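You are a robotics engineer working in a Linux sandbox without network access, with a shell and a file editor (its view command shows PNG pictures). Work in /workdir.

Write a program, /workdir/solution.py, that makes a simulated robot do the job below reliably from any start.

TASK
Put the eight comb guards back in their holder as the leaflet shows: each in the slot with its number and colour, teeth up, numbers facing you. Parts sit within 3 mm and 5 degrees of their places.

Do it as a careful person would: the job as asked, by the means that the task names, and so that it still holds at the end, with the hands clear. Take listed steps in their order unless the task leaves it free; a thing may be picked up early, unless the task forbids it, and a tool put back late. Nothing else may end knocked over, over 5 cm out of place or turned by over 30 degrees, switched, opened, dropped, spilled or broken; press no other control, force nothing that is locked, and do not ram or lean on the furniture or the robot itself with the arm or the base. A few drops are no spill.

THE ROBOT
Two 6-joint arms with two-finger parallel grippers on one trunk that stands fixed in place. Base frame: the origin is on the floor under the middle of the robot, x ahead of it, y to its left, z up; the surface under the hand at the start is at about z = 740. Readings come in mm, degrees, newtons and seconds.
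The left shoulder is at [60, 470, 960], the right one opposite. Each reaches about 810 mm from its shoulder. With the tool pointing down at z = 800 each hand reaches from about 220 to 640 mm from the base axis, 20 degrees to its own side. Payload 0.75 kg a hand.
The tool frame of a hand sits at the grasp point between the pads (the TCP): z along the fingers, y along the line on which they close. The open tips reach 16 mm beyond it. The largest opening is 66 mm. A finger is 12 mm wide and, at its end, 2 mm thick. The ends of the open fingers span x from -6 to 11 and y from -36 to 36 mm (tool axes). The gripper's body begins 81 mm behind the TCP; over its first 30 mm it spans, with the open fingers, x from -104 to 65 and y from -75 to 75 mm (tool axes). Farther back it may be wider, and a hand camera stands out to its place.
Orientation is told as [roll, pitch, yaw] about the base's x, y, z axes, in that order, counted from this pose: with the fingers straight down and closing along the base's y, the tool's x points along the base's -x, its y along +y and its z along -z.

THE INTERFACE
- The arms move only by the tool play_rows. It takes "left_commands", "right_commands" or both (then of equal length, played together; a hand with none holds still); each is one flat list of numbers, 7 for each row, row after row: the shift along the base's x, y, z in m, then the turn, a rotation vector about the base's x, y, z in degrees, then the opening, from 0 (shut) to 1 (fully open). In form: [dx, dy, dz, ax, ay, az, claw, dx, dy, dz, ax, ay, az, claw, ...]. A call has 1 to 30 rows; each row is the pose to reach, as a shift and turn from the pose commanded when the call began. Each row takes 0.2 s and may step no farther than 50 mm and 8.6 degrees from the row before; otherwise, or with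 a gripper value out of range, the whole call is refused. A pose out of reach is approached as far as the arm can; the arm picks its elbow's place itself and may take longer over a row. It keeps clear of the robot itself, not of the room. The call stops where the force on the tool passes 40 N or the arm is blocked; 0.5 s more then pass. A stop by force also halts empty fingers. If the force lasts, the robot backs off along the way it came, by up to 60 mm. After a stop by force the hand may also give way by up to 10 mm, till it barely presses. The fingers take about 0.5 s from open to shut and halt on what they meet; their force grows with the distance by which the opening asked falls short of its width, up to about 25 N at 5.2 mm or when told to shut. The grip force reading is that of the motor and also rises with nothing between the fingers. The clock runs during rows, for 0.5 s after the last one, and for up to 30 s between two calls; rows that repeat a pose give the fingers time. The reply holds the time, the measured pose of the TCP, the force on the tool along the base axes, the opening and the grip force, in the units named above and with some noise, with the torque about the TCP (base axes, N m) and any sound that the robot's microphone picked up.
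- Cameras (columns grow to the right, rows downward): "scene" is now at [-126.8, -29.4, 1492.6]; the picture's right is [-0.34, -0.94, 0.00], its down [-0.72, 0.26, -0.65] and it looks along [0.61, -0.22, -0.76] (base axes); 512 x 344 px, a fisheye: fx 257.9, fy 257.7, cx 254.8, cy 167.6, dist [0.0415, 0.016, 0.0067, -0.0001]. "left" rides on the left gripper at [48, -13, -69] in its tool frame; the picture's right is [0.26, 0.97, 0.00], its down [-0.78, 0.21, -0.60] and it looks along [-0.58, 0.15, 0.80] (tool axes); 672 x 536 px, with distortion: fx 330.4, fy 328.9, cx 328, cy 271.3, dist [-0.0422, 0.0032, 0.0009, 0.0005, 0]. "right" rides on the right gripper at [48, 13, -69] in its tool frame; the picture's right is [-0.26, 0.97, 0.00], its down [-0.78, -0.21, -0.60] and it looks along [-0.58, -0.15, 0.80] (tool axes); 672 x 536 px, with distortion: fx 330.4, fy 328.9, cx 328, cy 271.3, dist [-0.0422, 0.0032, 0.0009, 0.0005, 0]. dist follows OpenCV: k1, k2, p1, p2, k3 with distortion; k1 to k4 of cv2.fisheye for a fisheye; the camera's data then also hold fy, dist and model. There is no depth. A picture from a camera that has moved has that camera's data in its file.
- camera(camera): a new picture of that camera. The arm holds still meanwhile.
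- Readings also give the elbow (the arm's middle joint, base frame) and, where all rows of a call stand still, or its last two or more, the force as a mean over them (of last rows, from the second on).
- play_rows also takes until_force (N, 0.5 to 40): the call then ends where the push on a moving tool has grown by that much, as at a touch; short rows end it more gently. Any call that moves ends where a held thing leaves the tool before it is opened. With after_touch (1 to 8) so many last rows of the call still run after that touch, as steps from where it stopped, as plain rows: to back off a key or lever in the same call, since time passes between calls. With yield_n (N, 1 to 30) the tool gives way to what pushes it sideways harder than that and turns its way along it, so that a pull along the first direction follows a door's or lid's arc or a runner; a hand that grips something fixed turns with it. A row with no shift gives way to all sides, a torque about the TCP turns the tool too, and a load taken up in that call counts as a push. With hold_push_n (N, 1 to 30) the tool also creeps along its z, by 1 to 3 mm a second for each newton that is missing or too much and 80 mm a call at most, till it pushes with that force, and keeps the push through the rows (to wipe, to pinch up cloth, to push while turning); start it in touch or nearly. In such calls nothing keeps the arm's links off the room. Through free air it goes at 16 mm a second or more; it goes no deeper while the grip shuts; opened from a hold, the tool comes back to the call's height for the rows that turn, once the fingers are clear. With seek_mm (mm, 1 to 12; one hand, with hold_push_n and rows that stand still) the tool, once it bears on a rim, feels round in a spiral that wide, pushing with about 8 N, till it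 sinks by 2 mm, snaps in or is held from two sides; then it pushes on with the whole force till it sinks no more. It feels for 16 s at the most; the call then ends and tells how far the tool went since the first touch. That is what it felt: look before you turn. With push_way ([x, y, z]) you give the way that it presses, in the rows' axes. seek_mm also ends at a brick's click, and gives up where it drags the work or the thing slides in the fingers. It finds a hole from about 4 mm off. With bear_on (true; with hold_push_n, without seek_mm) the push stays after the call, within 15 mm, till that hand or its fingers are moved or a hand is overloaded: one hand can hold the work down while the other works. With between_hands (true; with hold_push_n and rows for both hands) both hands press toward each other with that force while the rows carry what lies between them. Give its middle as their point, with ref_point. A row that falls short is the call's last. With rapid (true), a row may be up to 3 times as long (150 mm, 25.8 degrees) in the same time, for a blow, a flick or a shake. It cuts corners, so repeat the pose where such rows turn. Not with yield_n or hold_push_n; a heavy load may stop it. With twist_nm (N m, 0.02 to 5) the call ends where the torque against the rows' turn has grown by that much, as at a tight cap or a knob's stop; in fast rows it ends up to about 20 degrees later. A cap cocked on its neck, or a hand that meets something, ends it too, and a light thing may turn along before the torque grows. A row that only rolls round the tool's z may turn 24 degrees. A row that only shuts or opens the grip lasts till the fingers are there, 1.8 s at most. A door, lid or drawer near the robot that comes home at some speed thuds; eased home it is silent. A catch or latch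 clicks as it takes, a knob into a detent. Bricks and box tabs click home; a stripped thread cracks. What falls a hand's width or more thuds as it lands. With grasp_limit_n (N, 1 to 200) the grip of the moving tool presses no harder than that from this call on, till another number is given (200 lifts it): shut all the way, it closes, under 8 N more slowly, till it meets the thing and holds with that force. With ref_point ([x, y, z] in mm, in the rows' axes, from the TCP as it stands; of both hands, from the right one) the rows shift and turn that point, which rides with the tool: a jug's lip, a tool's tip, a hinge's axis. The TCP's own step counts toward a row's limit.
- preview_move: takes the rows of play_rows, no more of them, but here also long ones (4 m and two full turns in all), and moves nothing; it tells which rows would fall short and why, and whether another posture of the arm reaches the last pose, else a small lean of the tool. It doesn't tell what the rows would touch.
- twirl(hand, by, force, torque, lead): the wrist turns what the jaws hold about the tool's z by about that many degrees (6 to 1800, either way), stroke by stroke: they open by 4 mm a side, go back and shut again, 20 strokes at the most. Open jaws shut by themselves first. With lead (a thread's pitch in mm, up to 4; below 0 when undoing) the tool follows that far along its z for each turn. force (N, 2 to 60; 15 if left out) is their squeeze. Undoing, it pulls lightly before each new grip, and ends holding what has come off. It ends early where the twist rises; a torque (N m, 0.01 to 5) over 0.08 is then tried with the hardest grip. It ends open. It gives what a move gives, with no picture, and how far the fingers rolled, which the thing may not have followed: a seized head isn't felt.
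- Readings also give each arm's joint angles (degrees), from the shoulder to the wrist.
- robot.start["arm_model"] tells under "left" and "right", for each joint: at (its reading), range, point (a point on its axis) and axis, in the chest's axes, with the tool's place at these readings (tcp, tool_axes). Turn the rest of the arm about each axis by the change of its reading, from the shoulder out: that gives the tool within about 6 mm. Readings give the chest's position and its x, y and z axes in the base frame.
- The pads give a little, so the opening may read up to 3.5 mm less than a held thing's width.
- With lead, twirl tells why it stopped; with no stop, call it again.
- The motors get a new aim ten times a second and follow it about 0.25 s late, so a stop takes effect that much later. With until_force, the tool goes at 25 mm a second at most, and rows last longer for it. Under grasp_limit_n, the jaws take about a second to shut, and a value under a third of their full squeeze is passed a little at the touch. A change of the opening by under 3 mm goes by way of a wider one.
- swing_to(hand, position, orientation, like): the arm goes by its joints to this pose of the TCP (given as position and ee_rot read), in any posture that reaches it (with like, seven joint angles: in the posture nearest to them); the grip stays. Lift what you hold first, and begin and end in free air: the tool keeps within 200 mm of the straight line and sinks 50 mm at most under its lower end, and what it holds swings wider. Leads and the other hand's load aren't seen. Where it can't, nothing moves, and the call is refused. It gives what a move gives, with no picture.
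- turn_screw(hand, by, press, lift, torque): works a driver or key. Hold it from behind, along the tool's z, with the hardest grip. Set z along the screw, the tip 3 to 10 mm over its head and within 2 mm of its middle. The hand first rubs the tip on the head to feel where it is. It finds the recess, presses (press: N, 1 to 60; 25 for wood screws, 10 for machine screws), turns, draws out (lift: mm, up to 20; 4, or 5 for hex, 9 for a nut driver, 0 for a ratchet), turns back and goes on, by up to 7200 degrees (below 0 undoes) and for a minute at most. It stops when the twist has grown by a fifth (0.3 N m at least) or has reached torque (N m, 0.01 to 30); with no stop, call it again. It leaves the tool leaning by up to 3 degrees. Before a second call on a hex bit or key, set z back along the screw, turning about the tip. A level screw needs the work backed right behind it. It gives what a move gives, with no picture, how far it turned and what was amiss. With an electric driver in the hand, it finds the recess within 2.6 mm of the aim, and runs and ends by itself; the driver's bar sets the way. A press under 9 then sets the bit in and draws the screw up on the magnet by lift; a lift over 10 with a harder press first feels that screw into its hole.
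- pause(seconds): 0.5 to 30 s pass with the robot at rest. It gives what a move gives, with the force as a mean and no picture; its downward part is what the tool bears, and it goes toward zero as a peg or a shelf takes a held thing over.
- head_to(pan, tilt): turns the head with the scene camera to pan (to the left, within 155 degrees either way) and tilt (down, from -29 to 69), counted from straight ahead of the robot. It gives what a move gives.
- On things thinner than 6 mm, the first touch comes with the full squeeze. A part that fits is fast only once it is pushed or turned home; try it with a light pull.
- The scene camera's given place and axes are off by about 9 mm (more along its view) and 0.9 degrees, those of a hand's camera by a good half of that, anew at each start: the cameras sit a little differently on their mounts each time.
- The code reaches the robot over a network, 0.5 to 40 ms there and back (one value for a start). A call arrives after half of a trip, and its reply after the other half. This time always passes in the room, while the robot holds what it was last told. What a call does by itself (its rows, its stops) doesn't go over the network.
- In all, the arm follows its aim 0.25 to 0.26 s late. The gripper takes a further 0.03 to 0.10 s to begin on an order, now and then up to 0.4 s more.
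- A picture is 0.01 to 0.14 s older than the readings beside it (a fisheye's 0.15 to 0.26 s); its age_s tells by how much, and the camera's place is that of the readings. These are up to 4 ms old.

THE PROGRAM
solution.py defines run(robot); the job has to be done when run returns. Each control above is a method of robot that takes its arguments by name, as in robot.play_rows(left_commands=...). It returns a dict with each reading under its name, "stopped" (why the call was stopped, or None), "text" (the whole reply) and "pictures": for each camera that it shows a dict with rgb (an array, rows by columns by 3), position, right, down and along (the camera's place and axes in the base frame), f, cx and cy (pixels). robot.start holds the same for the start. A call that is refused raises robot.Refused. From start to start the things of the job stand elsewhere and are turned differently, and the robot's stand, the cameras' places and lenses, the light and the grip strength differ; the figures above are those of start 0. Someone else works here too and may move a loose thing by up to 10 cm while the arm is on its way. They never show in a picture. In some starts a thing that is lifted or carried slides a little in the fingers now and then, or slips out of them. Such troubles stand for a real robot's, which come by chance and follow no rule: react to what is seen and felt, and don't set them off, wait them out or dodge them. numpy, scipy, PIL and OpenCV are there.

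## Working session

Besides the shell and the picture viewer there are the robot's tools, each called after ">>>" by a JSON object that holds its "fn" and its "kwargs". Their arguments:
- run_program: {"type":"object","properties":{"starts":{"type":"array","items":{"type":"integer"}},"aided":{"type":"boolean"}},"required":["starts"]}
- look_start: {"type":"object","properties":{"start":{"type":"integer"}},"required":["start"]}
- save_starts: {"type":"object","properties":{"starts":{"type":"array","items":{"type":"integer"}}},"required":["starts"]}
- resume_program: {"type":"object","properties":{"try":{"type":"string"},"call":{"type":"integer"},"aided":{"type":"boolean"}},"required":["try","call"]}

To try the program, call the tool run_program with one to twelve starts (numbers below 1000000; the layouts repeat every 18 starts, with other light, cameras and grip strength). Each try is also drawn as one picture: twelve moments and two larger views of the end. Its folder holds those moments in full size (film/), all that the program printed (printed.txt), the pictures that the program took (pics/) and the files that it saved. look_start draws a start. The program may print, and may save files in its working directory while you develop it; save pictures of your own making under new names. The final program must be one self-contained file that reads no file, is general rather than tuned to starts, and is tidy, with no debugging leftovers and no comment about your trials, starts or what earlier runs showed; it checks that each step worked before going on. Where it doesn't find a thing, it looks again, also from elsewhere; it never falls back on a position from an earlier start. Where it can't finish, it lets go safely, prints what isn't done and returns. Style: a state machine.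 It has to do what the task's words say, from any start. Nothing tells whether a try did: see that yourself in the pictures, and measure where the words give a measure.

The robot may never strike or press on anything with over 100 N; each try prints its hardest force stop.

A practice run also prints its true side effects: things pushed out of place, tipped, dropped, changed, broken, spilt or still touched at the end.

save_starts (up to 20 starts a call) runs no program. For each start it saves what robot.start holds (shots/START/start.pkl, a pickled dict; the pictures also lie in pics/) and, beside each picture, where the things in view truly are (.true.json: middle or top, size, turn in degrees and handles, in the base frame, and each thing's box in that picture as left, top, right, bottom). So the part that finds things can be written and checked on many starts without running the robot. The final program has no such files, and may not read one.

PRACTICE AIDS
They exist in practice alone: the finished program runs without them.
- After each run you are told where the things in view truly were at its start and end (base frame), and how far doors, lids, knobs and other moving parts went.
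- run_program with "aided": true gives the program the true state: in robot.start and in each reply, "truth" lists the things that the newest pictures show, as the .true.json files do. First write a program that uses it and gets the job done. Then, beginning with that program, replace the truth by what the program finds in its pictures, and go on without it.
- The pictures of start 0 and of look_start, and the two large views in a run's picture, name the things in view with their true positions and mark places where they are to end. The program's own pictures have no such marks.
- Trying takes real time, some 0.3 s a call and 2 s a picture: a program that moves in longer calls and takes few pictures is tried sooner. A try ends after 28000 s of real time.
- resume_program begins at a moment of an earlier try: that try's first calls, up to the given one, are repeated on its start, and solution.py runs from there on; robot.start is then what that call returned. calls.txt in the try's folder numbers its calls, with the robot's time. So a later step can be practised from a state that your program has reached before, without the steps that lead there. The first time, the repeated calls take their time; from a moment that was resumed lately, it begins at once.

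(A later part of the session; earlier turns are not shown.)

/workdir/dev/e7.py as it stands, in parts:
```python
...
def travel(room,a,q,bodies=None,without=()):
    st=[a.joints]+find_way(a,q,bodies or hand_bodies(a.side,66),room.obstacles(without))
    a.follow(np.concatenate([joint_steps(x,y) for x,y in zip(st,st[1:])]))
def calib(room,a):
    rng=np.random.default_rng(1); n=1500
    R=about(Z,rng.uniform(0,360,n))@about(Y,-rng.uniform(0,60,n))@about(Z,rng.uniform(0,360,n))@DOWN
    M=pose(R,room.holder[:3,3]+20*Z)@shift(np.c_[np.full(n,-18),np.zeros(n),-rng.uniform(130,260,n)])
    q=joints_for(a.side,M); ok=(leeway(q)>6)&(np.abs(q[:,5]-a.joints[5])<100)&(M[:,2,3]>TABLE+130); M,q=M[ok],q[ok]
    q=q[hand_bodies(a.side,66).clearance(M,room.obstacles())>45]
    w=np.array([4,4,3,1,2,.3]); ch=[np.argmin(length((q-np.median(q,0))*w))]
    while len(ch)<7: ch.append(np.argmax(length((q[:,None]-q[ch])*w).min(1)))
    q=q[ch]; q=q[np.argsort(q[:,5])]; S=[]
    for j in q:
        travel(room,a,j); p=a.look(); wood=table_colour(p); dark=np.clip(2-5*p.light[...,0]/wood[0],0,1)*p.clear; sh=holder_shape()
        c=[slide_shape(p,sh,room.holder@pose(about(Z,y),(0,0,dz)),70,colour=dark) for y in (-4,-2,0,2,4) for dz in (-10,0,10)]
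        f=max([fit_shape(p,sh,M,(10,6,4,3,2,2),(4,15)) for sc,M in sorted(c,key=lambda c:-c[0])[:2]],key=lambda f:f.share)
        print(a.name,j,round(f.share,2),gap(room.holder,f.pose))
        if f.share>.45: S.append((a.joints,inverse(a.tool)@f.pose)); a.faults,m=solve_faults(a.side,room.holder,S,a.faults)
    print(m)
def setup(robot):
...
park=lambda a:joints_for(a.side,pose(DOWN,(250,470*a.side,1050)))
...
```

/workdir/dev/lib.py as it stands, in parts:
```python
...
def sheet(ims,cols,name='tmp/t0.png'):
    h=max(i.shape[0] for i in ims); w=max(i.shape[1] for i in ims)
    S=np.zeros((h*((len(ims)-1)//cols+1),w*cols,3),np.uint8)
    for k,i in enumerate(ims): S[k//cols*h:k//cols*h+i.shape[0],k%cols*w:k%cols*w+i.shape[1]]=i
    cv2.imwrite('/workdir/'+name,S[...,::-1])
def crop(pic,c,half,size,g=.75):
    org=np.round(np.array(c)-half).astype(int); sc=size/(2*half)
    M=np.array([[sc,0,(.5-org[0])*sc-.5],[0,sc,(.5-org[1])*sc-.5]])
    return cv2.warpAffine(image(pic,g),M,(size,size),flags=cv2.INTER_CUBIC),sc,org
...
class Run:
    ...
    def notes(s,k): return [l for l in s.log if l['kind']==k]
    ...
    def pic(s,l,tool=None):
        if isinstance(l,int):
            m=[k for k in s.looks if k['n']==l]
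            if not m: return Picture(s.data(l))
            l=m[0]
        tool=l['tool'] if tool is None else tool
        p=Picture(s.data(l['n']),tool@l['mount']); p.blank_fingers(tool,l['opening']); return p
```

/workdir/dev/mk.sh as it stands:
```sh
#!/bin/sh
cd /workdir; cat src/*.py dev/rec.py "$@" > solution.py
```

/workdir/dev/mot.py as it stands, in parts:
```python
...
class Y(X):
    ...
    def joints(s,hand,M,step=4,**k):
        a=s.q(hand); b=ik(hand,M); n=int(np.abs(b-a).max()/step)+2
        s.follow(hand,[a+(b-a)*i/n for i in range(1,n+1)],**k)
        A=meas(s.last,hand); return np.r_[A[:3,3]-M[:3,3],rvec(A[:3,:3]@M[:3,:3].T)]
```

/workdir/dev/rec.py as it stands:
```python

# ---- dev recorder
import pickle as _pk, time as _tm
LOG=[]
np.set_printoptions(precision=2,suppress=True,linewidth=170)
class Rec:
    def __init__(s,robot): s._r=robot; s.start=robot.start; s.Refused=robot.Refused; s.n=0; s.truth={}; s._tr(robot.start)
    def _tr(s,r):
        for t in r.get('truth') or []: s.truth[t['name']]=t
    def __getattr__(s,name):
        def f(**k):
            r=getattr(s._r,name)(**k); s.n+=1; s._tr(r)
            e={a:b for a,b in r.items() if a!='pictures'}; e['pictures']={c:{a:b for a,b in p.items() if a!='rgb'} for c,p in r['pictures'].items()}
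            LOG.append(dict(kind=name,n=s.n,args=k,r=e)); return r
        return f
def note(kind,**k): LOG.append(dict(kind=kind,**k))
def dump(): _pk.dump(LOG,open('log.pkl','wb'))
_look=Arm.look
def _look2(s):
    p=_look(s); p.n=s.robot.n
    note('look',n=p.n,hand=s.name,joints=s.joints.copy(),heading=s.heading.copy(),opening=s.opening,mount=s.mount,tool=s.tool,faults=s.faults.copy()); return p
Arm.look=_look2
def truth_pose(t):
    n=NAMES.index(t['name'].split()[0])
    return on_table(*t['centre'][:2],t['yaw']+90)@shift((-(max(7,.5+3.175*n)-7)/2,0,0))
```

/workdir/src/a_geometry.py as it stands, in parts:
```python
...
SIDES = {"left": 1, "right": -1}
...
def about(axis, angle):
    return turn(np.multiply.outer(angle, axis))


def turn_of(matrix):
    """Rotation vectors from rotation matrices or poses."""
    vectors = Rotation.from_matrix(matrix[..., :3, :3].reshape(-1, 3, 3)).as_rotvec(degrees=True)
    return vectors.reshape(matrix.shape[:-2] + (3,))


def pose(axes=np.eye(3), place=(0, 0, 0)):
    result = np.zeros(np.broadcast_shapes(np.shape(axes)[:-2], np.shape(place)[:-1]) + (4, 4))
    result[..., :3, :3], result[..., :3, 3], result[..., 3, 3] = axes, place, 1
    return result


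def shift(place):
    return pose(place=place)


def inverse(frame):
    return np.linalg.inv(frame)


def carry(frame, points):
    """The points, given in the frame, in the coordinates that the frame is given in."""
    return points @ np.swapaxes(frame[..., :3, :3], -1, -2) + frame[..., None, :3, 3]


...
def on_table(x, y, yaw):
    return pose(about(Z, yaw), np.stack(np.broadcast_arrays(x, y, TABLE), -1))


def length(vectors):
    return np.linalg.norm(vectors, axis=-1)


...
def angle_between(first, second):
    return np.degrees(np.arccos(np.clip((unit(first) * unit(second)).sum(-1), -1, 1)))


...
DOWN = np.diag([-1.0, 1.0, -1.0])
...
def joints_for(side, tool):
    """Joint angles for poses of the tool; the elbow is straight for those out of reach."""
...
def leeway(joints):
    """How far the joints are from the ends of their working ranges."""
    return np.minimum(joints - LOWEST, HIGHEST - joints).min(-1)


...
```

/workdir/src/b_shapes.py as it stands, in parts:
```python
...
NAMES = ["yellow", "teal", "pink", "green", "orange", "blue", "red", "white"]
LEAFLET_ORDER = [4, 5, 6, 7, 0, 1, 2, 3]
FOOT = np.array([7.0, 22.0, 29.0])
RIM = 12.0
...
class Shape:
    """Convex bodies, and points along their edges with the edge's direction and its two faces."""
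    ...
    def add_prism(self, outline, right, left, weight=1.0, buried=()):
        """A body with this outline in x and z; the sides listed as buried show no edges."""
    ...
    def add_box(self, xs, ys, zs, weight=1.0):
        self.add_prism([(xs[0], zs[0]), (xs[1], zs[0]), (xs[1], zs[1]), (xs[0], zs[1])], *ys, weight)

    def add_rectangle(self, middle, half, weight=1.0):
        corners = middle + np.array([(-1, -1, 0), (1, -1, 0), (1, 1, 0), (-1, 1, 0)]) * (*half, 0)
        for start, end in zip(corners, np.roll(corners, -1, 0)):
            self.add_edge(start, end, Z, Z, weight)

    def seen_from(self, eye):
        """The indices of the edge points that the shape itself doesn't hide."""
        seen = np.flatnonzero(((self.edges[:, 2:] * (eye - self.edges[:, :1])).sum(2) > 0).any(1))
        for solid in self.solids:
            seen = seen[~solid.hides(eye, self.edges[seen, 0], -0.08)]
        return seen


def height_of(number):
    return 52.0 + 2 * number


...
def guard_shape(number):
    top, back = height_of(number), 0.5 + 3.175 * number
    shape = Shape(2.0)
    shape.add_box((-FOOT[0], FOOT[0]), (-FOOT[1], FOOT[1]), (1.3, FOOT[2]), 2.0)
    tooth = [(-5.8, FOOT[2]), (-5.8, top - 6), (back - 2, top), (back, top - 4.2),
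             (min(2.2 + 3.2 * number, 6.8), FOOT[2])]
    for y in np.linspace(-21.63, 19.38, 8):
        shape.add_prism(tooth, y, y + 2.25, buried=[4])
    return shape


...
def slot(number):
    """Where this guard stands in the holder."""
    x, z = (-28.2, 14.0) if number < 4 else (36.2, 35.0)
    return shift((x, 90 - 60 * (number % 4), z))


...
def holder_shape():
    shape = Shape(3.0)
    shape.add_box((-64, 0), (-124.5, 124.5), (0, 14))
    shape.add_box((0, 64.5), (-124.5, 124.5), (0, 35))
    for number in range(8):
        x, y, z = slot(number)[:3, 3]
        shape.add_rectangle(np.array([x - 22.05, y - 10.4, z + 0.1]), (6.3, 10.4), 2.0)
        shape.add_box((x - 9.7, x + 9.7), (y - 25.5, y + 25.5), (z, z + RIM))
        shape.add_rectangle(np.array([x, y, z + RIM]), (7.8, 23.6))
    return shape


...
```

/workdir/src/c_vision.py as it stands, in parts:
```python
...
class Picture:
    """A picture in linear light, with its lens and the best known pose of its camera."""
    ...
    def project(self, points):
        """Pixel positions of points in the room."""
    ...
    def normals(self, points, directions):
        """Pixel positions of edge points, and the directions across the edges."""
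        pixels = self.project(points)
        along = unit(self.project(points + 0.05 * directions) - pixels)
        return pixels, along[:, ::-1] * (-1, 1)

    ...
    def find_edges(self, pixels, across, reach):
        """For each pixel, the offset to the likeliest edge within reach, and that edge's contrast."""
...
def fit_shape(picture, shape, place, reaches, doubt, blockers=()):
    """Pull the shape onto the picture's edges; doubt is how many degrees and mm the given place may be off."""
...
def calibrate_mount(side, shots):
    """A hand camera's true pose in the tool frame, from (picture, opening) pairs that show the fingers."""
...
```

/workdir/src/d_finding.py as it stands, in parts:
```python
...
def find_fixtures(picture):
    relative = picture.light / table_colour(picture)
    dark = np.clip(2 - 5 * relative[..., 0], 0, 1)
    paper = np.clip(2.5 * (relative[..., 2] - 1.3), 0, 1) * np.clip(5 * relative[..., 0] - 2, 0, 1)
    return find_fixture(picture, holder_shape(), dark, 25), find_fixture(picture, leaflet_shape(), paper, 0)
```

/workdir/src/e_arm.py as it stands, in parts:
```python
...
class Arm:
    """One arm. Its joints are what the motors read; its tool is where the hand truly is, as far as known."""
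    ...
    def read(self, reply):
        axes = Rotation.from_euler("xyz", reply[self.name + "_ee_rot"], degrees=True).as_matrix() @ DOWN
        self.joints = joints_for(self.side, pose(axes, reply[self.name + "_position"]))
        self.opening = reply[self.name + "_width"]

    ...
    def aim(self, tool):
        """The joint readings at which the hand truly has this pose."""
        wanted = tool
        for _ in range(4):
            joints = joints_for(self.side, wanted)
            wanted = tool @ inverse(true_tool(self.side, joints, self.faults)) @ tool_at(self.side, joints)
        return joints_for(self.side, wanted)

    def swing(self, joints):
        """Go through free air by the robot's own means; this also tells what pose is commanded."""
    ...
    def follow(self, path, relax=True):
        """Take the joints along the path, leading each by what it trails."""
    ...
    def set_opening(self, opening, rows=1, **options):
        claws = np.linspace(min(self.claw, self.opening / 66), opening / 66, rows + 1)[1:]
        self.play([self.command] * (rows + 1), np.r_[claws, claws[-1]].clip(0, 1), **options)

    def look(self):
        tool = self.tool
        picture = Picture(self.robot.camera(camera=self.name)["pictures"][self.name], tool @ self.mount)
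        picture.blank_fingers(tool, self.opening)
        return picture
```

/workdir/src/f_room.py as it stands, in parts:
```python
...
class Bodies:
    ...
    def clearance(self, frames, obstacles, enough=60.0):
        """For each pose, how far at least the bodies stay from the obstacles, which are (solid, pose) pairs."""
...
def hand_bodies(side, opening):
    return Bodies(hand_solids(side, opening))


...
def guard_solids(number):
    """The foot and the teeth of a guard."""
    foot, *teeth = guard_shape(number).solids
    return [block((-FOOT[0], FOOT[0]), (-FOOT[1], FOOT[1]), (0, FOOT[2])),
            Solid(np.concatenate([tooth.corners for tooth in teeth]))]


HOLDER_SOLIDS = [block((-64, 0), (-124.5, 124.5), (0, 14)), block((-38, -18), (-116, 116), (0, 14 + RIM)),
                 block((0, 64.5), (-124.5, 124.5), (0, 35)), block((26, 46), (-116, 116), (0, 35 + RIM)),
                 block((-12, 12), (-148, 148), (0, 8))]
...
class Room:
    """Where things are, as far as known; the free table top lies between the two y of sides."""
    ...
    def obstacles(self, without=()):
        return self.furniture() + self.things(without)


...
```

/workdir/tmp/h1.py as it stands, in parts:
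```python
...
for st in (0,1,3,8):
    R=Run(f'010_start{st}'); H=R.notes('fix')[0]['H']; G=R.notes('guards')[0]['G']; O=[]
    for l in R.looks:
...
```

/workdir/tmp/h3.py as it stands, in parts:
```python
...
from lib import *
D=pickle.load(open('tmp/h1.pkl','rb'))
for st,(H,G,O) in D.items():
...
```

View /workdir/tmp/t0.png

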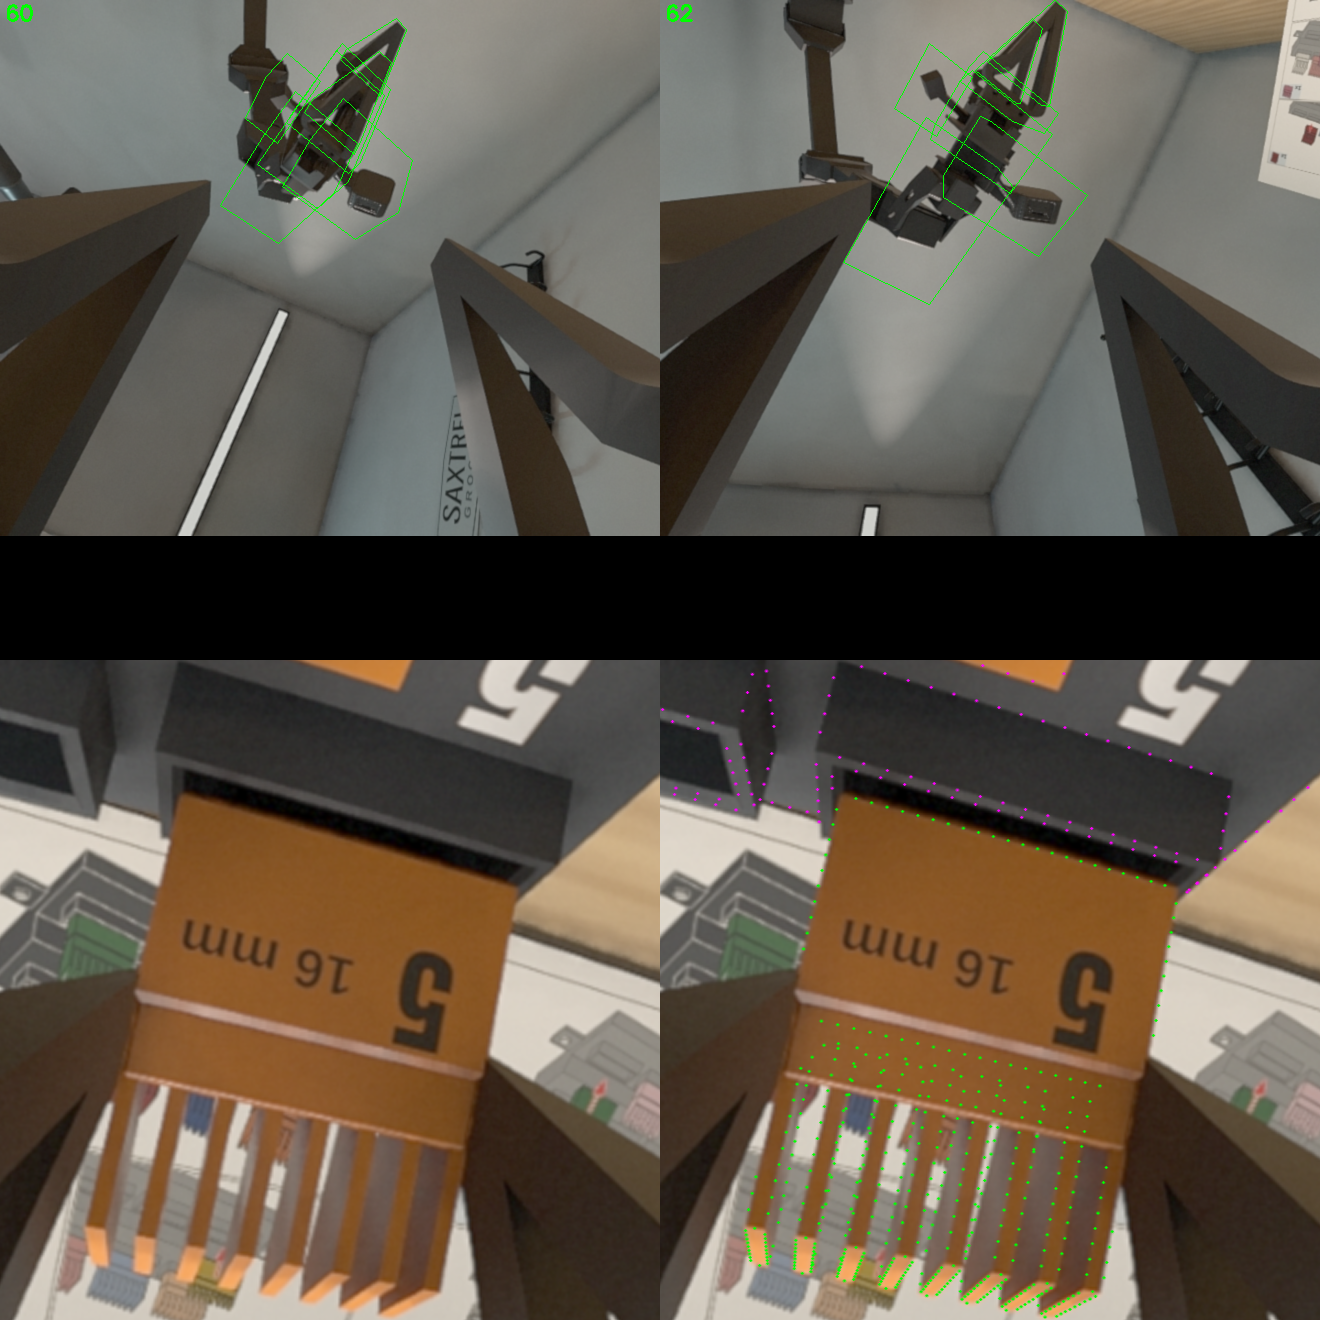

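```bash
cd /workdir; cat > tmp/a.py <<'E'
import sys; sys.path.insert(0,'dev')
from lib import *
D=pickle.load(open('tmp/h1.pkl','rb')); C=[]
for st,(H,G,O) in D.items():
    for l,M,_,sh,_ in O:
        if l['what']!='holder' and sh>.55:
            e=inverse(M)[:3,3]-30*Z; C.append((length(e),np.degrees(np.arcsin(e[2]/length(e))),np.degrees(np.arctan2(e[1],e[0])),st,l,M))
C=[c for c in C if c[1]<52]; C.sort(key=lambda c:c[0]); ims=[]
Rs={st:Run(f'010_start{st}') for st in D}
for d,el,az,st,l,M in C[:12]:
    p=Rs[st].pic(l); P=p.camera@M; im,k,org=crop(p,p.project(P[:3,3]+30*P[:3,2]),330*42/d,330,.55); cv2.putText(im,f'{l["what"]} {el:.0f} {az:.0f}',(5,20),0,.6,(0,255,0),1); ims.append(im)
sheet(ims,4)
E
python3 tmp/a.py
```

```text
(no output)
```

View /workdir/tmp/t0.png

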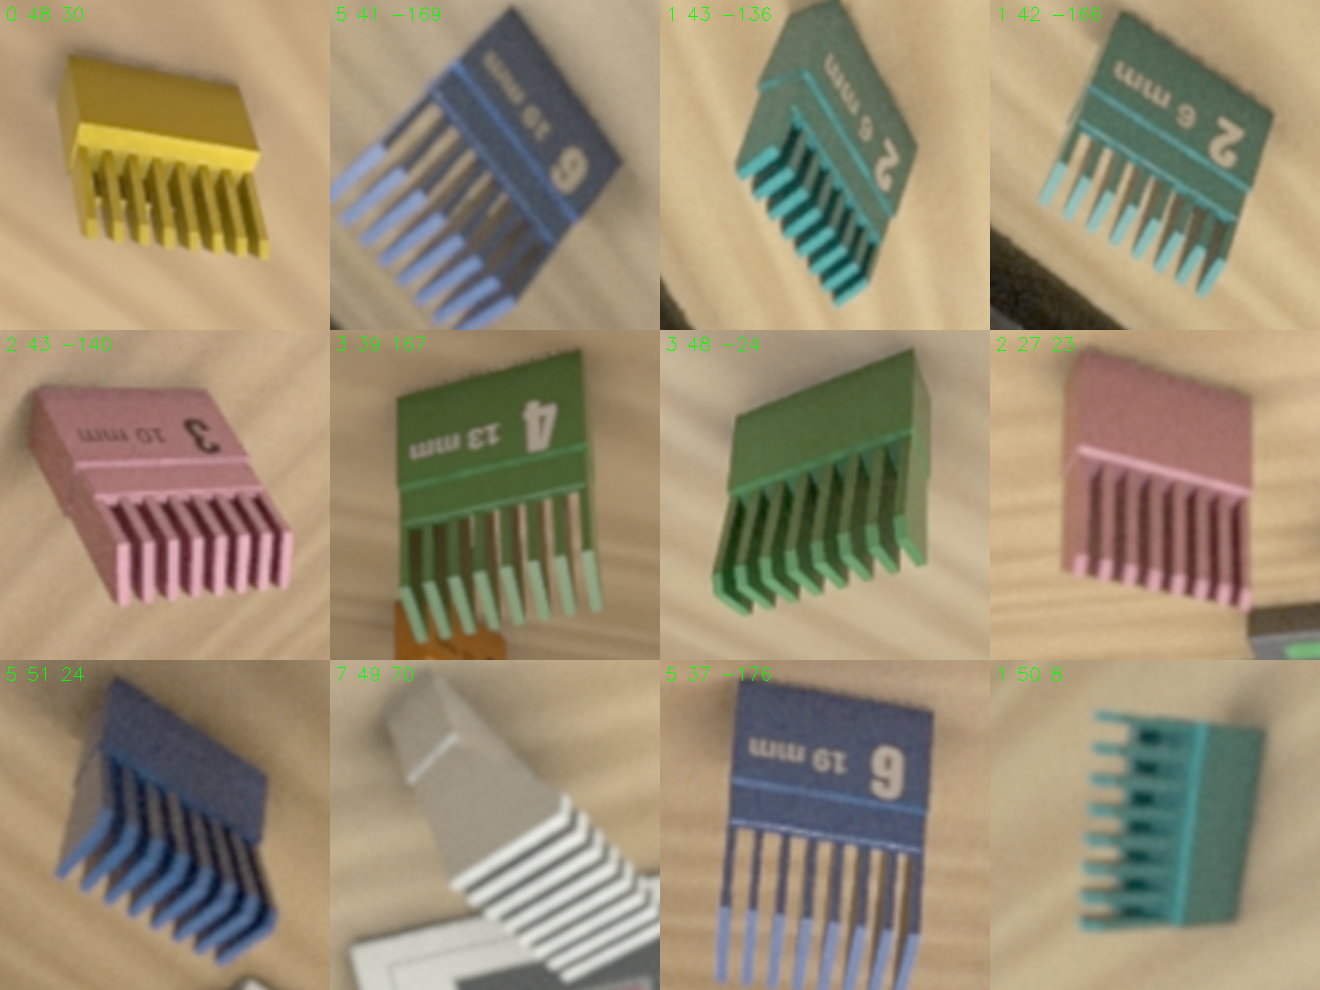

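```bash
cd /workdir; cat > tmp/g3.py <<'E'
import sys; sys.path.insert(0,'dev')
from lib import *
P0=dict(hd=6.93,hw=21.93,z0=.61,hb=26.03,bf=-6.03,bb=-4.03,bt=35.03,t=2.25,wt=21.63,xf=-5.81,zf=6.03,xp=2.03,zb=4.21,dz=.01,xb0=.51,xb1=3.175,xr0=1.51,xr1=4.51,xr2=6.51,xr=6.61)
keys=list(P0)
def mk(n,x):
    g=type('',(),dict(zip(keys,x))); top=height_of(n)+g.dz; back=g.xb0+g.xb1*n; s=Shape(2.0)
    s.add_box((-g.hd,g.hd),(-g.hw,g.hw),(g.z0,g.hb),2.)
    s.add_prism([(g.bf,g.hb),(g.bf,g.bt),(g.bb,g.bt),(g.bb,g.hb)],-g.wt-.1,g.wt+.1,buried=[3])
    for y in np.linspace(-g.wt,g.wt-g.t,8): s.add_prism([(g.xf,g.hb),(g.xf,top-g.zf),(back-g.xp,top),(back,top-g.zb),([g.xr0,g.xr1,g.xr2][n] if n<3 else g.xr,g.hb)],y,y+g.t,buried=[4])
    return s
D=pickle.load(open('tmp/h1.pkl','rb')); V=[]
for st,(H,G,O) in D.items():
    R=Run(f'010_start{st}')
    for l,M,_,sh,_ in O:
        if l['what']!='holder' and sh>.58: p=R.pic(l); V.append([p,l['what'],p.camera@M,()])
R=Run('011_start0')
for l in R.looks:
    if l.get('tag') in('hover','near','at','lifted','up25'): V.append([R.pic(l),4,l['fit'],()])
print(len(V),np.bincount([v[1] for v in V]))
x=np.array(list(P0.values()))
for it in range(7):
    S={n:mk(n,x) for n in range(8)}; dS={n:[] for n in S}
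    for n in S:
        for k in range(len(x)):
            e=mk(n,x+1e-4*np.eye(len(x))[k]).edges[:,0]; dS[n].append((e-S[n].edges[:,0])*1e4 if len(e)==len(S[n].edges) else 0*S[n].edges[:,0])
    A=np.eye(len(x))*2.; b=np.zeros(len(x)); sh=[]; reach=3 if it<3 else 2
    for v in V:
        p,n,M,_=v; f=fit_shape(p,S[n],M,(reach+1,reach),(4,10)); v[2]=M=f.pose; sh.append(f.share)
        k=S[n].seen_from((inverse(M)@p.camera)[:3,3]); pts=S[n].edges[k,0]; room=carry(M,pts)
        px,ac=p.normals(room,S[n].edges[k,1]@M[:3,:3].T); off,c=p.find_edges(px,ac,reach)
        sl=((p.project(room+.01*M.T[:3,None,:3])-px)*ac).sum(2).T*100
        Jp=np.c_[np.radians(np.cross(pts,sl)),sl]; Jx=np.einsum('kij,ij->ik',np.array(dS[n])[:,k],sl); w=np.clip((c-3)/15,0,1)/(1+(off/(.2*reach))**2)
        App=Jp.T@(Jp*w[:,None])+1e-3*np.eye(6); Apx=Jp.T@(Jx*w[:,None]); K=np.linalg.solve(App,Apx)
        A+=Jx.T@(Jx*w[:,None])-Apx.T@K; b+=Jx.T@(w*off)-K.T@(Jp.T@(w*off))
    for kk in('hw','dz'): A[keys.index(kk),keys.index(kk)]+=1e7
    i,j=keys.index('hd'),keys.index('hd')
    x=x+np.linalg.solve(A,b)*1.3; print(it,np.mean(sh).round(3))
print({k:round(float(v),2) for k,v in zip(keys,x)}); print(np.sqrt(np.diag(np.linalg.inv(A)))*3)
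pickle.dump((keys,x),open('tmp/g3.pkl','wb'))
E
export OMP_NUM_THREADS=1 OPENBLAS_NUM_THREADS=1; time python3 tmp/g3.py
```

```text
72 [ 4 12  8 10 11  7 11  9]
0 0.702
1 0.718
2 0.719
3 0.732
4 0.732
5 0.733
6 0.732
{'hd': 7.04, 'hw': 21.93, 'z0': 0.8, 'hb': 26.0, 'bf': -6.64, 'bb': -4.14, 'bt': 35.55, 't': 2.27, 'wt': 21.55, 'xf': -5.99, 'zf': 6.04, 'xp': 1.92, 'zb': 4.23, 'dz': 0.01, 'xb0': 0.3, 'xb1': 3.16, 'xr0': 2.44, 'xr1': 5.76, 'xr2': 6.11, 'xr': 5.86}
[0.08 0.   0.23 0.18 0.14 0.21 0.18 0.03 0.07 0.14 0.15 0.14 0.26 0.   0.22 0.04 0.54 0.32 0.35 0.18]
real	0m24.379s
user	0m23.429s
sys	0m0.637s
```

```bash
cd /workdir; cat > tmp/g4.py <<'E'
import sys; sys.path.insert(0,'dev')
from lib import *
P0=dict(d1=64.1,d2=64.5,w=124.7,z0=.1,h1=13.1,h2=34.0,x1=-28.2,x2=36.2,a=9.7,b=25.6,ai=7.8,bi=23.6,rim=12.1,ldx=22.05,ldy=10.4,lx=6.3,ly=10.4)
keys=list(P0)
def mk(x):
    g=type('',(),dict(zip(keys,x))); s=Shape(3.0)
    s.add_box((-g.d1,0),(-g.w,g.w),(g.z0,g.h1)); s.add_box((0,g.d2),(-g.w,g.w),(g.z0,g.h2))
    for n in range(8):
        x,z=(g.x1,g.h1) if n<4 else (g.x2,g.h2); y=90-60*(n%4)
        s.add_rectangle(np.array([x-g.ldx,y-g.ldy,z+.1]),(g.lx,g.ly),2.); s.add_box((x-g.a,x+g.a),(y-g.b,y+g.b),(z,z+g.rim)); s.add_rectangle(np.array([x,y,z+g.rim]),(g.ai,g.bi))
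    return s
D=pickle.load(open('tmp/h1.pkl','rb')); V=[]
for st,(H,G,O) in D.items():
    R=Run(f'010_start{st}')
    for l,M,_,sh,_ in O:
        if l['what']=='holder' and sh>.7: p=R.pic(l); V.append([p,0,p.camera@M,()])
R=Run('011_start0')
for l in R.looks:
    if 'holder' in l and l['n']>82: V.append([R.pic(l),4,l['holder'],[(s,l['fit']) for s in guard_solids(4)]])
print(len(V))
x=np.array(list(P0.values()))
for it in range(4):
    S=mk(x); dS=[]
    for k in range(len(x)):
        e=mk(x+1e-4*np.eye(len(x))[k]).edges[:,0]; dS.append((e-S.edges[:,0])*1e4 if len(e)==len(S.edges) else 0*S.edges[:,0])
    dS=np.array(dS); A=np.eye(len(x))*2.; b=np.zeros(len(x)); sh=[]; reach=3 if it<2 else 2
    for v in V:
        p,n,M,B=v; f=fit_shape(p,S,M,(reach+1,reach),(4,10),B); v[2]=M=f.pose; sh.append(f.share)
        k=S.seen_from((inverse(M)@p.camera)[:3,3]); pts=S.edges[k,0]; room=carry(M,pts)
        px,ac=p.normals(room,S.edges[k,1]@M[:3,:3].T); off,c=p.find_edges(px,ac,reach)
        sl=((p.project(room+.01*M.T[:3,None,:3])-px)*ac).sum(2).T*100
        Jp=np.c_[np.radians(np.cross(pts,sl)),sl]; Jx=np.einsum('kij,ij->ik',dS[:,k],sl); w=np.clip((c-3)/15,0,1)/(1+(off/(.2*reach))**2)*(angle_between(room-p.camera[:3,3],p.camera[:3,2])<58)
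        App=Jp.T@(Jp*w[:,None])+1e-3*np.eye(6); Apx=Jp.T@(Jx*w[:,None]); K=np.linalg.solve(App,Apx)
        A+=Jx.T@(Jx*w[:,None])-Apx.T@K; b+=Jx.T@(w*off)-K.T@(Jp.T@(w*off))
    for kk in('h2',): A[keys.index(kk),keys.index(kk)]+=1e7
    x=x+np.linalg.solve(A,b)*1.3; print(it,np.mean(sh).round(3),np.round(sh[-5:],2))
print({k:round(float(v),2) for k,v in zip(keys,x)}); print(np.sqrt(np.diag(np.linalg.inv(A)))*3)
E
export OMP_NUM_THREADS=1 OPENBLAS_NUM_THREADS=1; time python3 tmp/g4.py
```

```text
40
0 0.678 [0.33 0.3  0.31 0.25 0.58]
1 0.719 [0.41 0.39 0.36 0.31 0.73]
2 0.751 [0.49 0.42 0.48 0.63 0.73]
3 0.763 [0.53 0.53 0.64 0.64 0.74]
{'d1': 63.99, 'd2': 65.0, 'w': 124.38, 'z0': -0.62, 'h1': 12.95, 'h2': 34.0, 'x1': -28.34, 'x2': 36.17, 'a': 9.58, 'b': 25.53, 'ai': 7.78, 'bi': 23.59, 'rim': 11.97, 'ldx': 21.9, 'ldy': 10.41, 'lx': 6.31, 'ly': 10.4}
[0.09 0.11 0.09 0.29 0.08 0.   0.06 0.07 0.03 0.04 0.03 0.05 0.05 0.05 0.06 0.04 0.05]
real	0m8.386s
user	0m8.054s
sys	0m0.243s
```

```bash
cd /workdir; python3 - <<'E'
s=open('src/b_shapes.py').read()
s=s.replace("FOOT = np.array([7.0, 22.0, 29.0])","FOOT = np.array([7.0, 22.0, 26.0])")
a=s.index("    top, back = height_of(number), 0.5"); b=s.index("    return shape",a)
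s=s[:a]+'''    top, back = height_of(number), 0.3 + 3.16 * number
    shape = Shape(2.0)
    shape.add_box((-7.03, 7.03), (-21.93, 21.93), (0.8, FOOT[2]), 2.0)
    shape.add_prism([(-6.6, FOOT[2]), (-6.6, 35.5), (-4.1, 35.5), (-4.1, FOOT[2])], -21.65, 21.65, buried=[3])
    tooth = [(-6, FOOT[2]), (-6, top - 6), (back - 1.9, top), (back, top - 4.2), (5.9 if number else 2.5, FOOT[2])]
    for y in np.linspace(-21.55, 19.28, 8):
        shape.add_prism(tooth, y, y + 2.27, buried=[4])
'''+s[b:]
s=s.replace("(-28.2, 14.0) if number < 4 else (36.2, 35.0)","(-28.3, 13.0) if number < 4 else (36.2, 34.0)")
s=s.replace("shape.add_box((-64, 0), (-124.5, 124.5), (0, 14))","shape.add_box((-64, 0), (-124.4, 124.4), (-0.5, 13))").replace("shape.add_box((0, 64.5), (-124.5, 124.5), (0, 35))","shape.add_box((0, 65), (-124.4, 124.4), (-0.5, 34))")
s=s.replace("x - 22.05","x - 21.9").replace("(x - 9.7, x + 9.7)","(x - 9.6, x + 9.6)")
open('src/b_shapes.py','w').write(s)
s=open('src/f_room.py').read()
s=s.replace("(0, 14)","(0, 13)").replace("14 + RIM","13 + RIM").replace("(0, 35)","(0, 34)").replace("35 + RIM","34 + RIM").replace("(0, 64.5)","(0, 65)")
open('src/f_room.py','w').write(s)
s=open('dev/rec.py').read()
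s=s.replace(".5+3.175*n",".3+3.16*n")
open('dev/rec.py','w').write(s)
E
cat > dev/e8.py <<'E'
def exp(robot):
    arms=[Arm(robot,h) for h in SIDES]; rng=np.random.default_rng(int(robot.start['left_position'][0]*10))
    for a in arms: a.swing(park(a))
    robot.head_to(pan=0,tilt=50); robot.pause(seconds=.5)
    sc=Picture(robot.camera(camera='scene')['pictures']['scene']); (H,_),(L,_)=find_fixtures(sc); note('fix',H=H,L=L,n=robot.n)
    G={n:truth_pose(robot.truth[NAMES[n]+' comb guard']) for n in range(8)}
    room=Room(on_table(550,30 if H[1,3]>-70 else -170,0),L,(-640,640),G); note('room',H=room.holder)
    for a in arms:
        a.follow([joints_for(a.side,pose(about(Y,20)@DOWN,(330,300*a.side,950)))])
        sh=[]
        for w in (40,66): a.set_opening(w); sh.append((a.look(),a.opening))
        a.mount,q=calibrate_mount(a.side,sh); calib(room,a)
        for n in G:
            if (G[n][1,3]>0)!=(a.side>0): continue
            P=G[n][:3,3]+30*Z
            for i in range(3000):
                R=about(Z,rng.uniform(0,360))@about(Y,-rng.uniform(0,55))@DOWN@about(Z,rng.uniform(-180,180))
                M=pose(R,P)@shift((-10,0,-rng.uniform(80,170))); q=joints_for(a.side,M)
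                if leeway(q)>6 and abs(q[5]-a.joints[5])<60 and hand_bodies(a.side,66).clearance(M,room.obstacles())>35: break
            else: continue
            travel(room,a,a.aim(M)); a.look(); LOG[-1]['what']=n
        travel(room,a,park(a))
    note('guards',G=G,truth=dict(robot.truth))
E
sed -i 's/^        print(a.name,j,round(f.share,2),gap(room.holder,f.pose))/        LOG[-1].update(holder=f.pose,share=f.share)/; s/^    print(m)/    print(a.name,m)/' dev/e7.py; dev/mk.sh dev/e7.py dev/e8.py
```

```text
(no output)
```

>>> {"fn": "run_program", "kwargs": {"starts": [2,4,5,6,7,9,10], "aided": true}}

```text
start 2: the program ran to its end; ended at 197 s after 73 calls; force stops 0; side effects: none; picture: runs/012_start2/film.png
truly, at the start (base frame, mm): yellow comb guard middle [468.0, -244.0, 766.0], turned 106.0 degrees; teal comb guard middle [426.0, 15.0, 767.0], turned -156.0 degrees; pink comb guard middle [701.0, -266.0, 768.0], turned -5.0 degrees; green comb guard middle [598.0, 289.0, 769.0], turned 65.0 degrees; orange comb guard middle [450.0, 340.0, 770.0], turned 107.0 degrees; blue comb guard middle [347.0, -193.0, 771.0], turned 108.0 degrees; red comb guard middle [400.0, 137.0, 772.0], turned -33.0 degrees; white comb guard middle [362.0, -396.0, 773.0], turned 88.0 degrees
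truly, at the end (base frame, mm): yellow comb guard middle [468.0, -244.0, 766.0], turned 106.0 degrees; teal comb guard middle [426.0, 15.0, 767.0], turned -156.0 degrees; pink comb guard middle [701.0, -266.0, 768.0], turned -5.0 degrees; green comb guard middle [598.0, 289.0, 769.0], turned 65.0 degrees; orange comb guard middle [450.0, 340.0, 770.0], turned 107.0 degrees; blue comb guard middle [347.0, -193.0, 771.0], turned 108.0 degrees; red comb guard middle [400.0, 137.0, 772.0], turned -33.0 degrees; white comb guard middle [362.0, -396.0, 773.0], turned 88.0 degrees
left [1.21 1.04 0.81 0.68 1.42 0.71 0.49]
right [0.54 0.67 1.51 2.51 1.7  1.32 2.83]

start 4: the program crashed; ended at 90 s after 31 calls; force stops 0; side effects: none; picture: runs/012_start4/film.png
truly, at the start (base frame, mm): yellow comb guard middle [463.0, -299.0, 766.0], turned 144.0 degrees; teal comb guard middle [384.0, -147.0, 767.0], turned 40.0 degrees; pink comb guard middle [434.0, 38.0, 768.0], turned 27.0 degrees; green comb guard middle [587.0, 138.0, 769.0], turned -89.0 degrees; orange comb guard middle [440.0, 169.0, 770.0], turned 34.0 degrees; blue comb guard middle [541.0, -482.0, 771.0], turned 124.0 degrees; red comb guard middle [449.0, 102.0, 772.0], turned 149.0 degrees; white comb guard middle [492.0, -353.0, 773.0], turned 168.0 degrees
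truly, at the end (base frame, mm): yellow comb guard middle [463.0, -299.0, 766.0], turned 144.0 degrees; teal comb guard middle [384.0, -147.0, 767.0], turned 40.0 degrees; pink comb guard middle [434.0, 38.0, 768.0], turned 27.0 degrees; green comb guard middle [587.0, 138.0, 769.0], turned -89.0 degrees; orange comb guard middle [440.0, 169.0, 770.0], turned 34.0 degrees; blue comb guard middle [541.0, -482.0, 771.0], turned 124.0 degrees; red comb guard middle [449.0, 102.0, 772.0], turned 149.0 degrees; white comb guard middle [492.0, -353.0, 773.0], turned 168.0 degrees; comb guard leaflet middle [794.0, -21.0, 873.0], turned -88.0 degrees
Traceback (most recent call last):
  File "solution.py", line 839, in run
    try: exp(robot)
         ~~~^^^^^^^
  File "solution.py", line 913, in exp
    a.mount,q=calibrate_mount(a.side,sh); calib(room,a)
                                          ~~~~~^^^^^^^^
  File "solution.py", line 859, in calib
    print(a.name,m)
                 ^
UnboundLocalError: cannot access local variable 'm' where it is not associated with a value

start 5: the program ran to its end; ended at 202 s after 74 calls; force stops 0; side effects: none; picture: runs/012_start5/film.png
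truly, at the start (base frame, mm): yellow comb guard middle [298.0, -195.0, 766.0], turned -140.0 degrees; teal comb guard middle [416.0, -12.0, 767.0], turned -137.0 degrees; pink comb guard middle [430.0, -276.0, 768.0], turned 157.0 degrees; green comb guard middle [640.0, 218.0, 769.0], turned -7.0 degrees; orange comb guard middle [557.0, 285.0, 770.0], turned -22.0 degrees; blue comb guard middle [651.0, 52.0, 771.0], turned -104.0 degrees; red comb guard middle [436.0, 163.0, 772.0], turned -110.0 degrees; white comb guard middle [420.0, -205.0, 773.0], turned 106.0 degrees
truly, at the end (base frame, mm): yellow comb guard middle [298.0, -195.0, 766.0], turned -140.0 degrees; teal comb guard middle [416.0, -12.0, 767.0], turned -137.0 degrees; pink comb guard middle [430.0, -276.0, 768.0], turned 157.0 degrees; green comb guard middle [640.0, 218.0, 769.0], turned -7.0 degrees; orange comb guard middle [557.0, 285.0, 770.0], turned -22.0 degrees; blue comb guard middle [651.0, 52.0, 771.0], turned -104.0 degrees; red comb guard middle [436.0, 163.0, 772.0], turned -110.0 degrees; white comb guard middle [420.0, -205.0, 773.0], turned 106.0 degrees
left [0.78 0.92 0.46 0.74 0.62 0.62 0.53]
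right [0.81 0.74 0.79 1.68 1.87 0.99 4.63]

start 6: the program ran to its end; ended at 187 s after 70 calls; force stops 0; side effects: none; picture: runs/012_start6/film.png
truly, at the start (base frame, mm): yellow comb guard middle [597.0, -159.0, 766.0], turned -172.0 degrees; teal comb guard middle [645.0, 367.0, 767.0], turned 158.0 degrees; pink comb guard middle [316.0, -2.0, 768.0], turned -74.0 degrees; green comb guard middle [343.0, 118.0, 769.0], turned 57.0 degrees; orange comb guard middle [519.0, 358.0, 770.0], turned 27.0 degrees; blue comb guard middle [644.0, -59.0, 771.0], turned 50.0 degrees; red comb guard middle [424.0, -46.0, 772.0], turned -74.0 degrees; white comb guard middle [396.0, -294.0, 773.0], turned -161.0 degrees
truly, at the end (base frame, mm): yellow comb guard middle [597.0, -159.0, 766.0], turned -172.0 degrees; teal comb guard middle [645.0, 367.0, 767.0], turned 158.0 degrees; pink comb guard middle [316.0, -2.0, 768.0], turned -74.0 degrees; green comb guard middle [343.0, 118.0, 769.0], turned 57.0 degrees; orange comb guard middle [519.0, 358.0, 770.0], turned 27.0 degrees; blue comb guard middle [644.0, -59.0, 771.0], turned 50.0 degrees; red comb guard middle [424.0, -46.0, 772.0], turned -74.0 degrees; white comb guard middle [396.0, -294.0, 773.0], turned -161.0 degrees
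left [0.53 0.55 0.61 1.05 0.75 0.45 0.92]
right [0.6  0.84 1.07 0.56 0.73 0.67]

start 7: the program ran to its end; ended at 211 s after 74 calls; force stops 0; side effects: none; picture: runs/012_start7/film.png
truly, at the start (base frame, mm): yellow comb guard middle [411.0, -308.0, 766.0], turned 84.0 degrees; teal comb guard middle [445.0, 48.0, 767.0], turned 73.0 degrees; pink comb guard middle [443.0, -132.0, 768.0], turned 24.0 degrees; green comb guard middle [457.0, 289.0, 769.0], turned 137.0 degrees; orange comb guard middle [587.0, 310.0, 770.0], turned -85.0 degrees; blue comb guard middle [628.0, 45.0, 771.0], turned -92.0 degrees; red comb guard middle [294.0, 51.0, 772.0], turned -94.0 degrees; white comb guard middle [417.0, -34.0, 773.0], turned 180.0 degrees
truly, at the end (base frame, mm): yellow comb guard middle [411.0, -308.0, 766.0], turned 84.0 degrees; teal comb guard middle [445.0, 48.0, 767.0], turned 73.0 degrees; pink comb guard middle [443.0, -132.0, 768.0], turned 24.0 degrees; green comb guard middle [457.0, 289.0, 769.0], turned 137.0 degrees; orange comb guard middle [587.0, 310.0, 770.0], turned -85.0 degrees; blue comb guard middle [628.0, 45.0, 771.0], turned -92.0 degrees; red comb guard middle [294.0, 51.0, 772.0], turned -94.0 degrees; white comb guard middle [417.0, -34.0, 773.0], turned 180.0 degrees
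left [1.23 0.63 0.52 1.03 2.35 0.75 0.93]
right [0.6  0.73 0.5  0.41 0.57 0.46]

start 9: the program ran to its end; ended at 200 s after 73 calls; force stops 0; side effects: none; picture: runs/012_start9/film.png
truly, at the start (base frame, mm): yellow comb guard middle [583.0, -390.0, 766.0], turned 83.0 degrees; teal comb guard middle [407.0, 70.0, 767.0], turned -76.0 degrees; pink comb guard middle [561.0, -298.0, 768.0], turned -151.0 degrees; green comb guard middle [289.0, 187.0, 769.0], turned 51.0 degrees; orange comb guard middle [666.0, 216.0, 770.0], turned 80.0 degrees; blue comb guard middle [417.0, -78.0, 771.0], turned -91.0 degrees; red comb guard middle [483.0, 209.0, 772.0], turned -126.0 degrees; white comb guard middle [485.0, -348.0, 773.0], turned 171.0 degrees; comb guard leaflet middle [774.0, -58.0, 873.0], turned -80.0 degrees
truly, at the end (base frame, mm): yellow comb guard middle [583.0, -390.0, 766.0], turned 83.0 degrees; teal comb guard middle [407.0, 70.0, 767.0], turned -76.0 degrees; pink comb guard middle [561.0, -298.0, 768.0], turned -151.0 degrees; green comb guard middle [289.0, 187.0, 769.0], turned 51.0 degrees; orange comb guard middle [666.0, 216.0, 770.0], turned 80.0 degrees; blue comb guard middle [417.0, -78.0, 771.0], turned -91.0 degrees; red comb guard middle [483.0, 209.0, 772.0], turned -126.0 degrees; white comb guard middle [485.0, -348.0, 773.0], turned 171.0 degrees
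left [1.05 0.74 0.92 0.44]
right [ 1.29  0.82  0.88 98.36  0.86]

start 10: the program crashed; ended at 84 s after 30 calls; force stops 0; side effects: none; picture: runs/012_start10/film.png
truly, at the start (base frame, mm): yellow comb guard middle [502.0, -281.0, 766.0], turned -92.0 degrees; teal comb guard middle [666.0, 267.0, 767.0], turned 138.0 degrees; pink comb guard middle [427.0, -408.0, 768.0], turned -81.0 degrees; green comb guard middle [657.0, 146.0, 769.0], turned -102.0 degrees; orange comb guard middle [321.0, 108.0, 770.0], turned 168.0 degrees; blue comb guard middle [531.0, -384.0, 771.0], turned -178.0 degrees; red comb guard middle [400.0, -18.0, 772.0], turned 156.0 degrees; white comb guard middle [530.0, -199.0, 773.0], turned 133.0 degrees
truly, at the end (base frame, mm): yellow comb guard middle [502.0, -281.0, 766.0], turned -92.0 degrees; teal comb guard middle [666.0, 267.0, 767.0], turned 138.0 degrees; pink comb guard middle [427.0, -408.0, 768.0], turned -81.0 degrees; green comb guard middle [657.0, 146.0, 769.0], turned -102.0 degrees; orange comb guard middle [321.0, 108.0, 770.0], turned 168.0 degrees; blue comb guard middle [531.0, -384.0, 771.0], turned -178.0 degrees; red comb guard middle [400.0, -18.0, 772.0], turned 156.0 degrees; white comb guard middle [530.0, -199.0, 773.0], turned 133.0 degrees; comb guard leaflet middle [857.0, -92.0, 873.0], turned -87.0 degrees
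Traceback (most recent call last):
  File "solution.py", line 839, in run
    try: exp(robot)
         ~~~^^^^^^^
  File "solution.py", line 913, in exp
    a.mount,q=calibrate_mount(a.side,sh); calib(room,a)
                                          ~~~~~^^^^^^^^
  File "solution.py", line 859, in calib
    print(a.name,m)
                 ^
UnboundLocalError: cannot access local variable 'm' where it is not associated with a value
```

```bash
cd /workdir; cat > tmp/a.py <<'E'
import sys; sys.path.insert(0,'dev')
from lib import *
for st in (2,4,5,6,7,9,10):
    R=Run(f'012_start{st}'); f=R.notes('fix')[0]
    print(st,f['H'][:2,3],turn_of(f['H'])[2].round(1),f['L'][:2,3],[round(l['share'],2) for l in R.looks if 'share' in l],[l['holder'][:3,3] for l in R.looks if 'share' in l][:1])
E
python3 tmp/a.py
```

```text
2 [545.41  54.87] 0.7 [717.08  68.29] [np.float64(0.65), np.float64(0.52), np.float64(0.75), np.float64(0.7), np.float64(0.62), np.float64(0.58), np.float64(0.74), np.float64(0.78), np.float64(0.76), np.float64(0.78), np.float64(0.58), np.float64(0.82), np.float64(0.73), np.float64(0.51)] [array([549.5 ,  12.82, 745.09])]
4 [566.68 -59.62] 0.2 [729.98 -12.89] [np.float64(0.36), np.float64(0.23), np.float64(0.35), np.float64(0.41), np.float64(0.23), np.float64(0.22), np.float64(0.25)] [array([542.09, -56.81, 727.29])]
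5 [538.4   15.17] 0.6 [691.42  -8.4 ] [np.float64(0.69), np.float64(0.55), np.float64(0.82), np.float64(0.76), np.float64(0.66), np.float64(0.61), np.float64(0.79), np.float64(0.76), np.float64(0.7), np.float64(0.8), np.float64(0.56), np.float64(0.8), np.float64(0.74), np.float64(0.54)] [array([551.93,  20.07, 747.82])]
6 [554.12  38.54] -0.4 [710.71  89.36] [np.float64(0.69), np.float64(0.56), np.float64(0.78), np.float64(0.81), np.float64(0.74), np.float64(0.61), np.float64(0.79), np.float64(0.72), np.float64(0.69), np.float64(0.66), np.float64(0.72), np.float64(0.71), np.float64(0.65), np.float64(0.43)] [array([560.72,  26.64, 760.67])]
7 [555.78  28.23] 1.7 [710.21  74.41] [np.float64(0.61), np.float64(0.52), np.float64(0.73), np.float64(0.69), np.float64(0.58), np.float64(0.5), np.float64(0.72), np.float64(0.71), np.float64(0.67), np.float64(0.61), np.float64(0.62), np.float64(0.7), np.float64(0.65), np.float64(0.42)] [array([542.11,  34.04, 728.94])]
9 [588.06 -28.81] 0.4 [750.34 -87.27] [np.float64(0.4), np.float64(0.4), np.float64(0.61), np.float64(0.51), np.float64(0.56), np.float64(0.41), np.float64(0.52), np.float64(0.54), np.float64(0.65), np.float64(0.64), np.float64(0.44), np.float64(0.86), np.float64(0.57), np.float64(0.44)] [array([540.16, -44.35, 739.77])]
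10 [602.94 -11.92] 0.5 [784.75 -80.22] [np.float64(0.25), np.float64(0.26), np.float64(0.2), np.float64(0.2), np.float64(0.28), np.float64(0.21), np.float64(0.21)] [array([566.09,  -5.72, 745.13])]
```

```bash
cd /workdir; sed -i 's/room=Room(on_table(550,30 if H\[1,3\]>-70 else -170,0),L/room=Room(H,L/' dev/e8.py; dev/mk.sh dev/e7.py dev/e8.py
```

```text
(no output)
```

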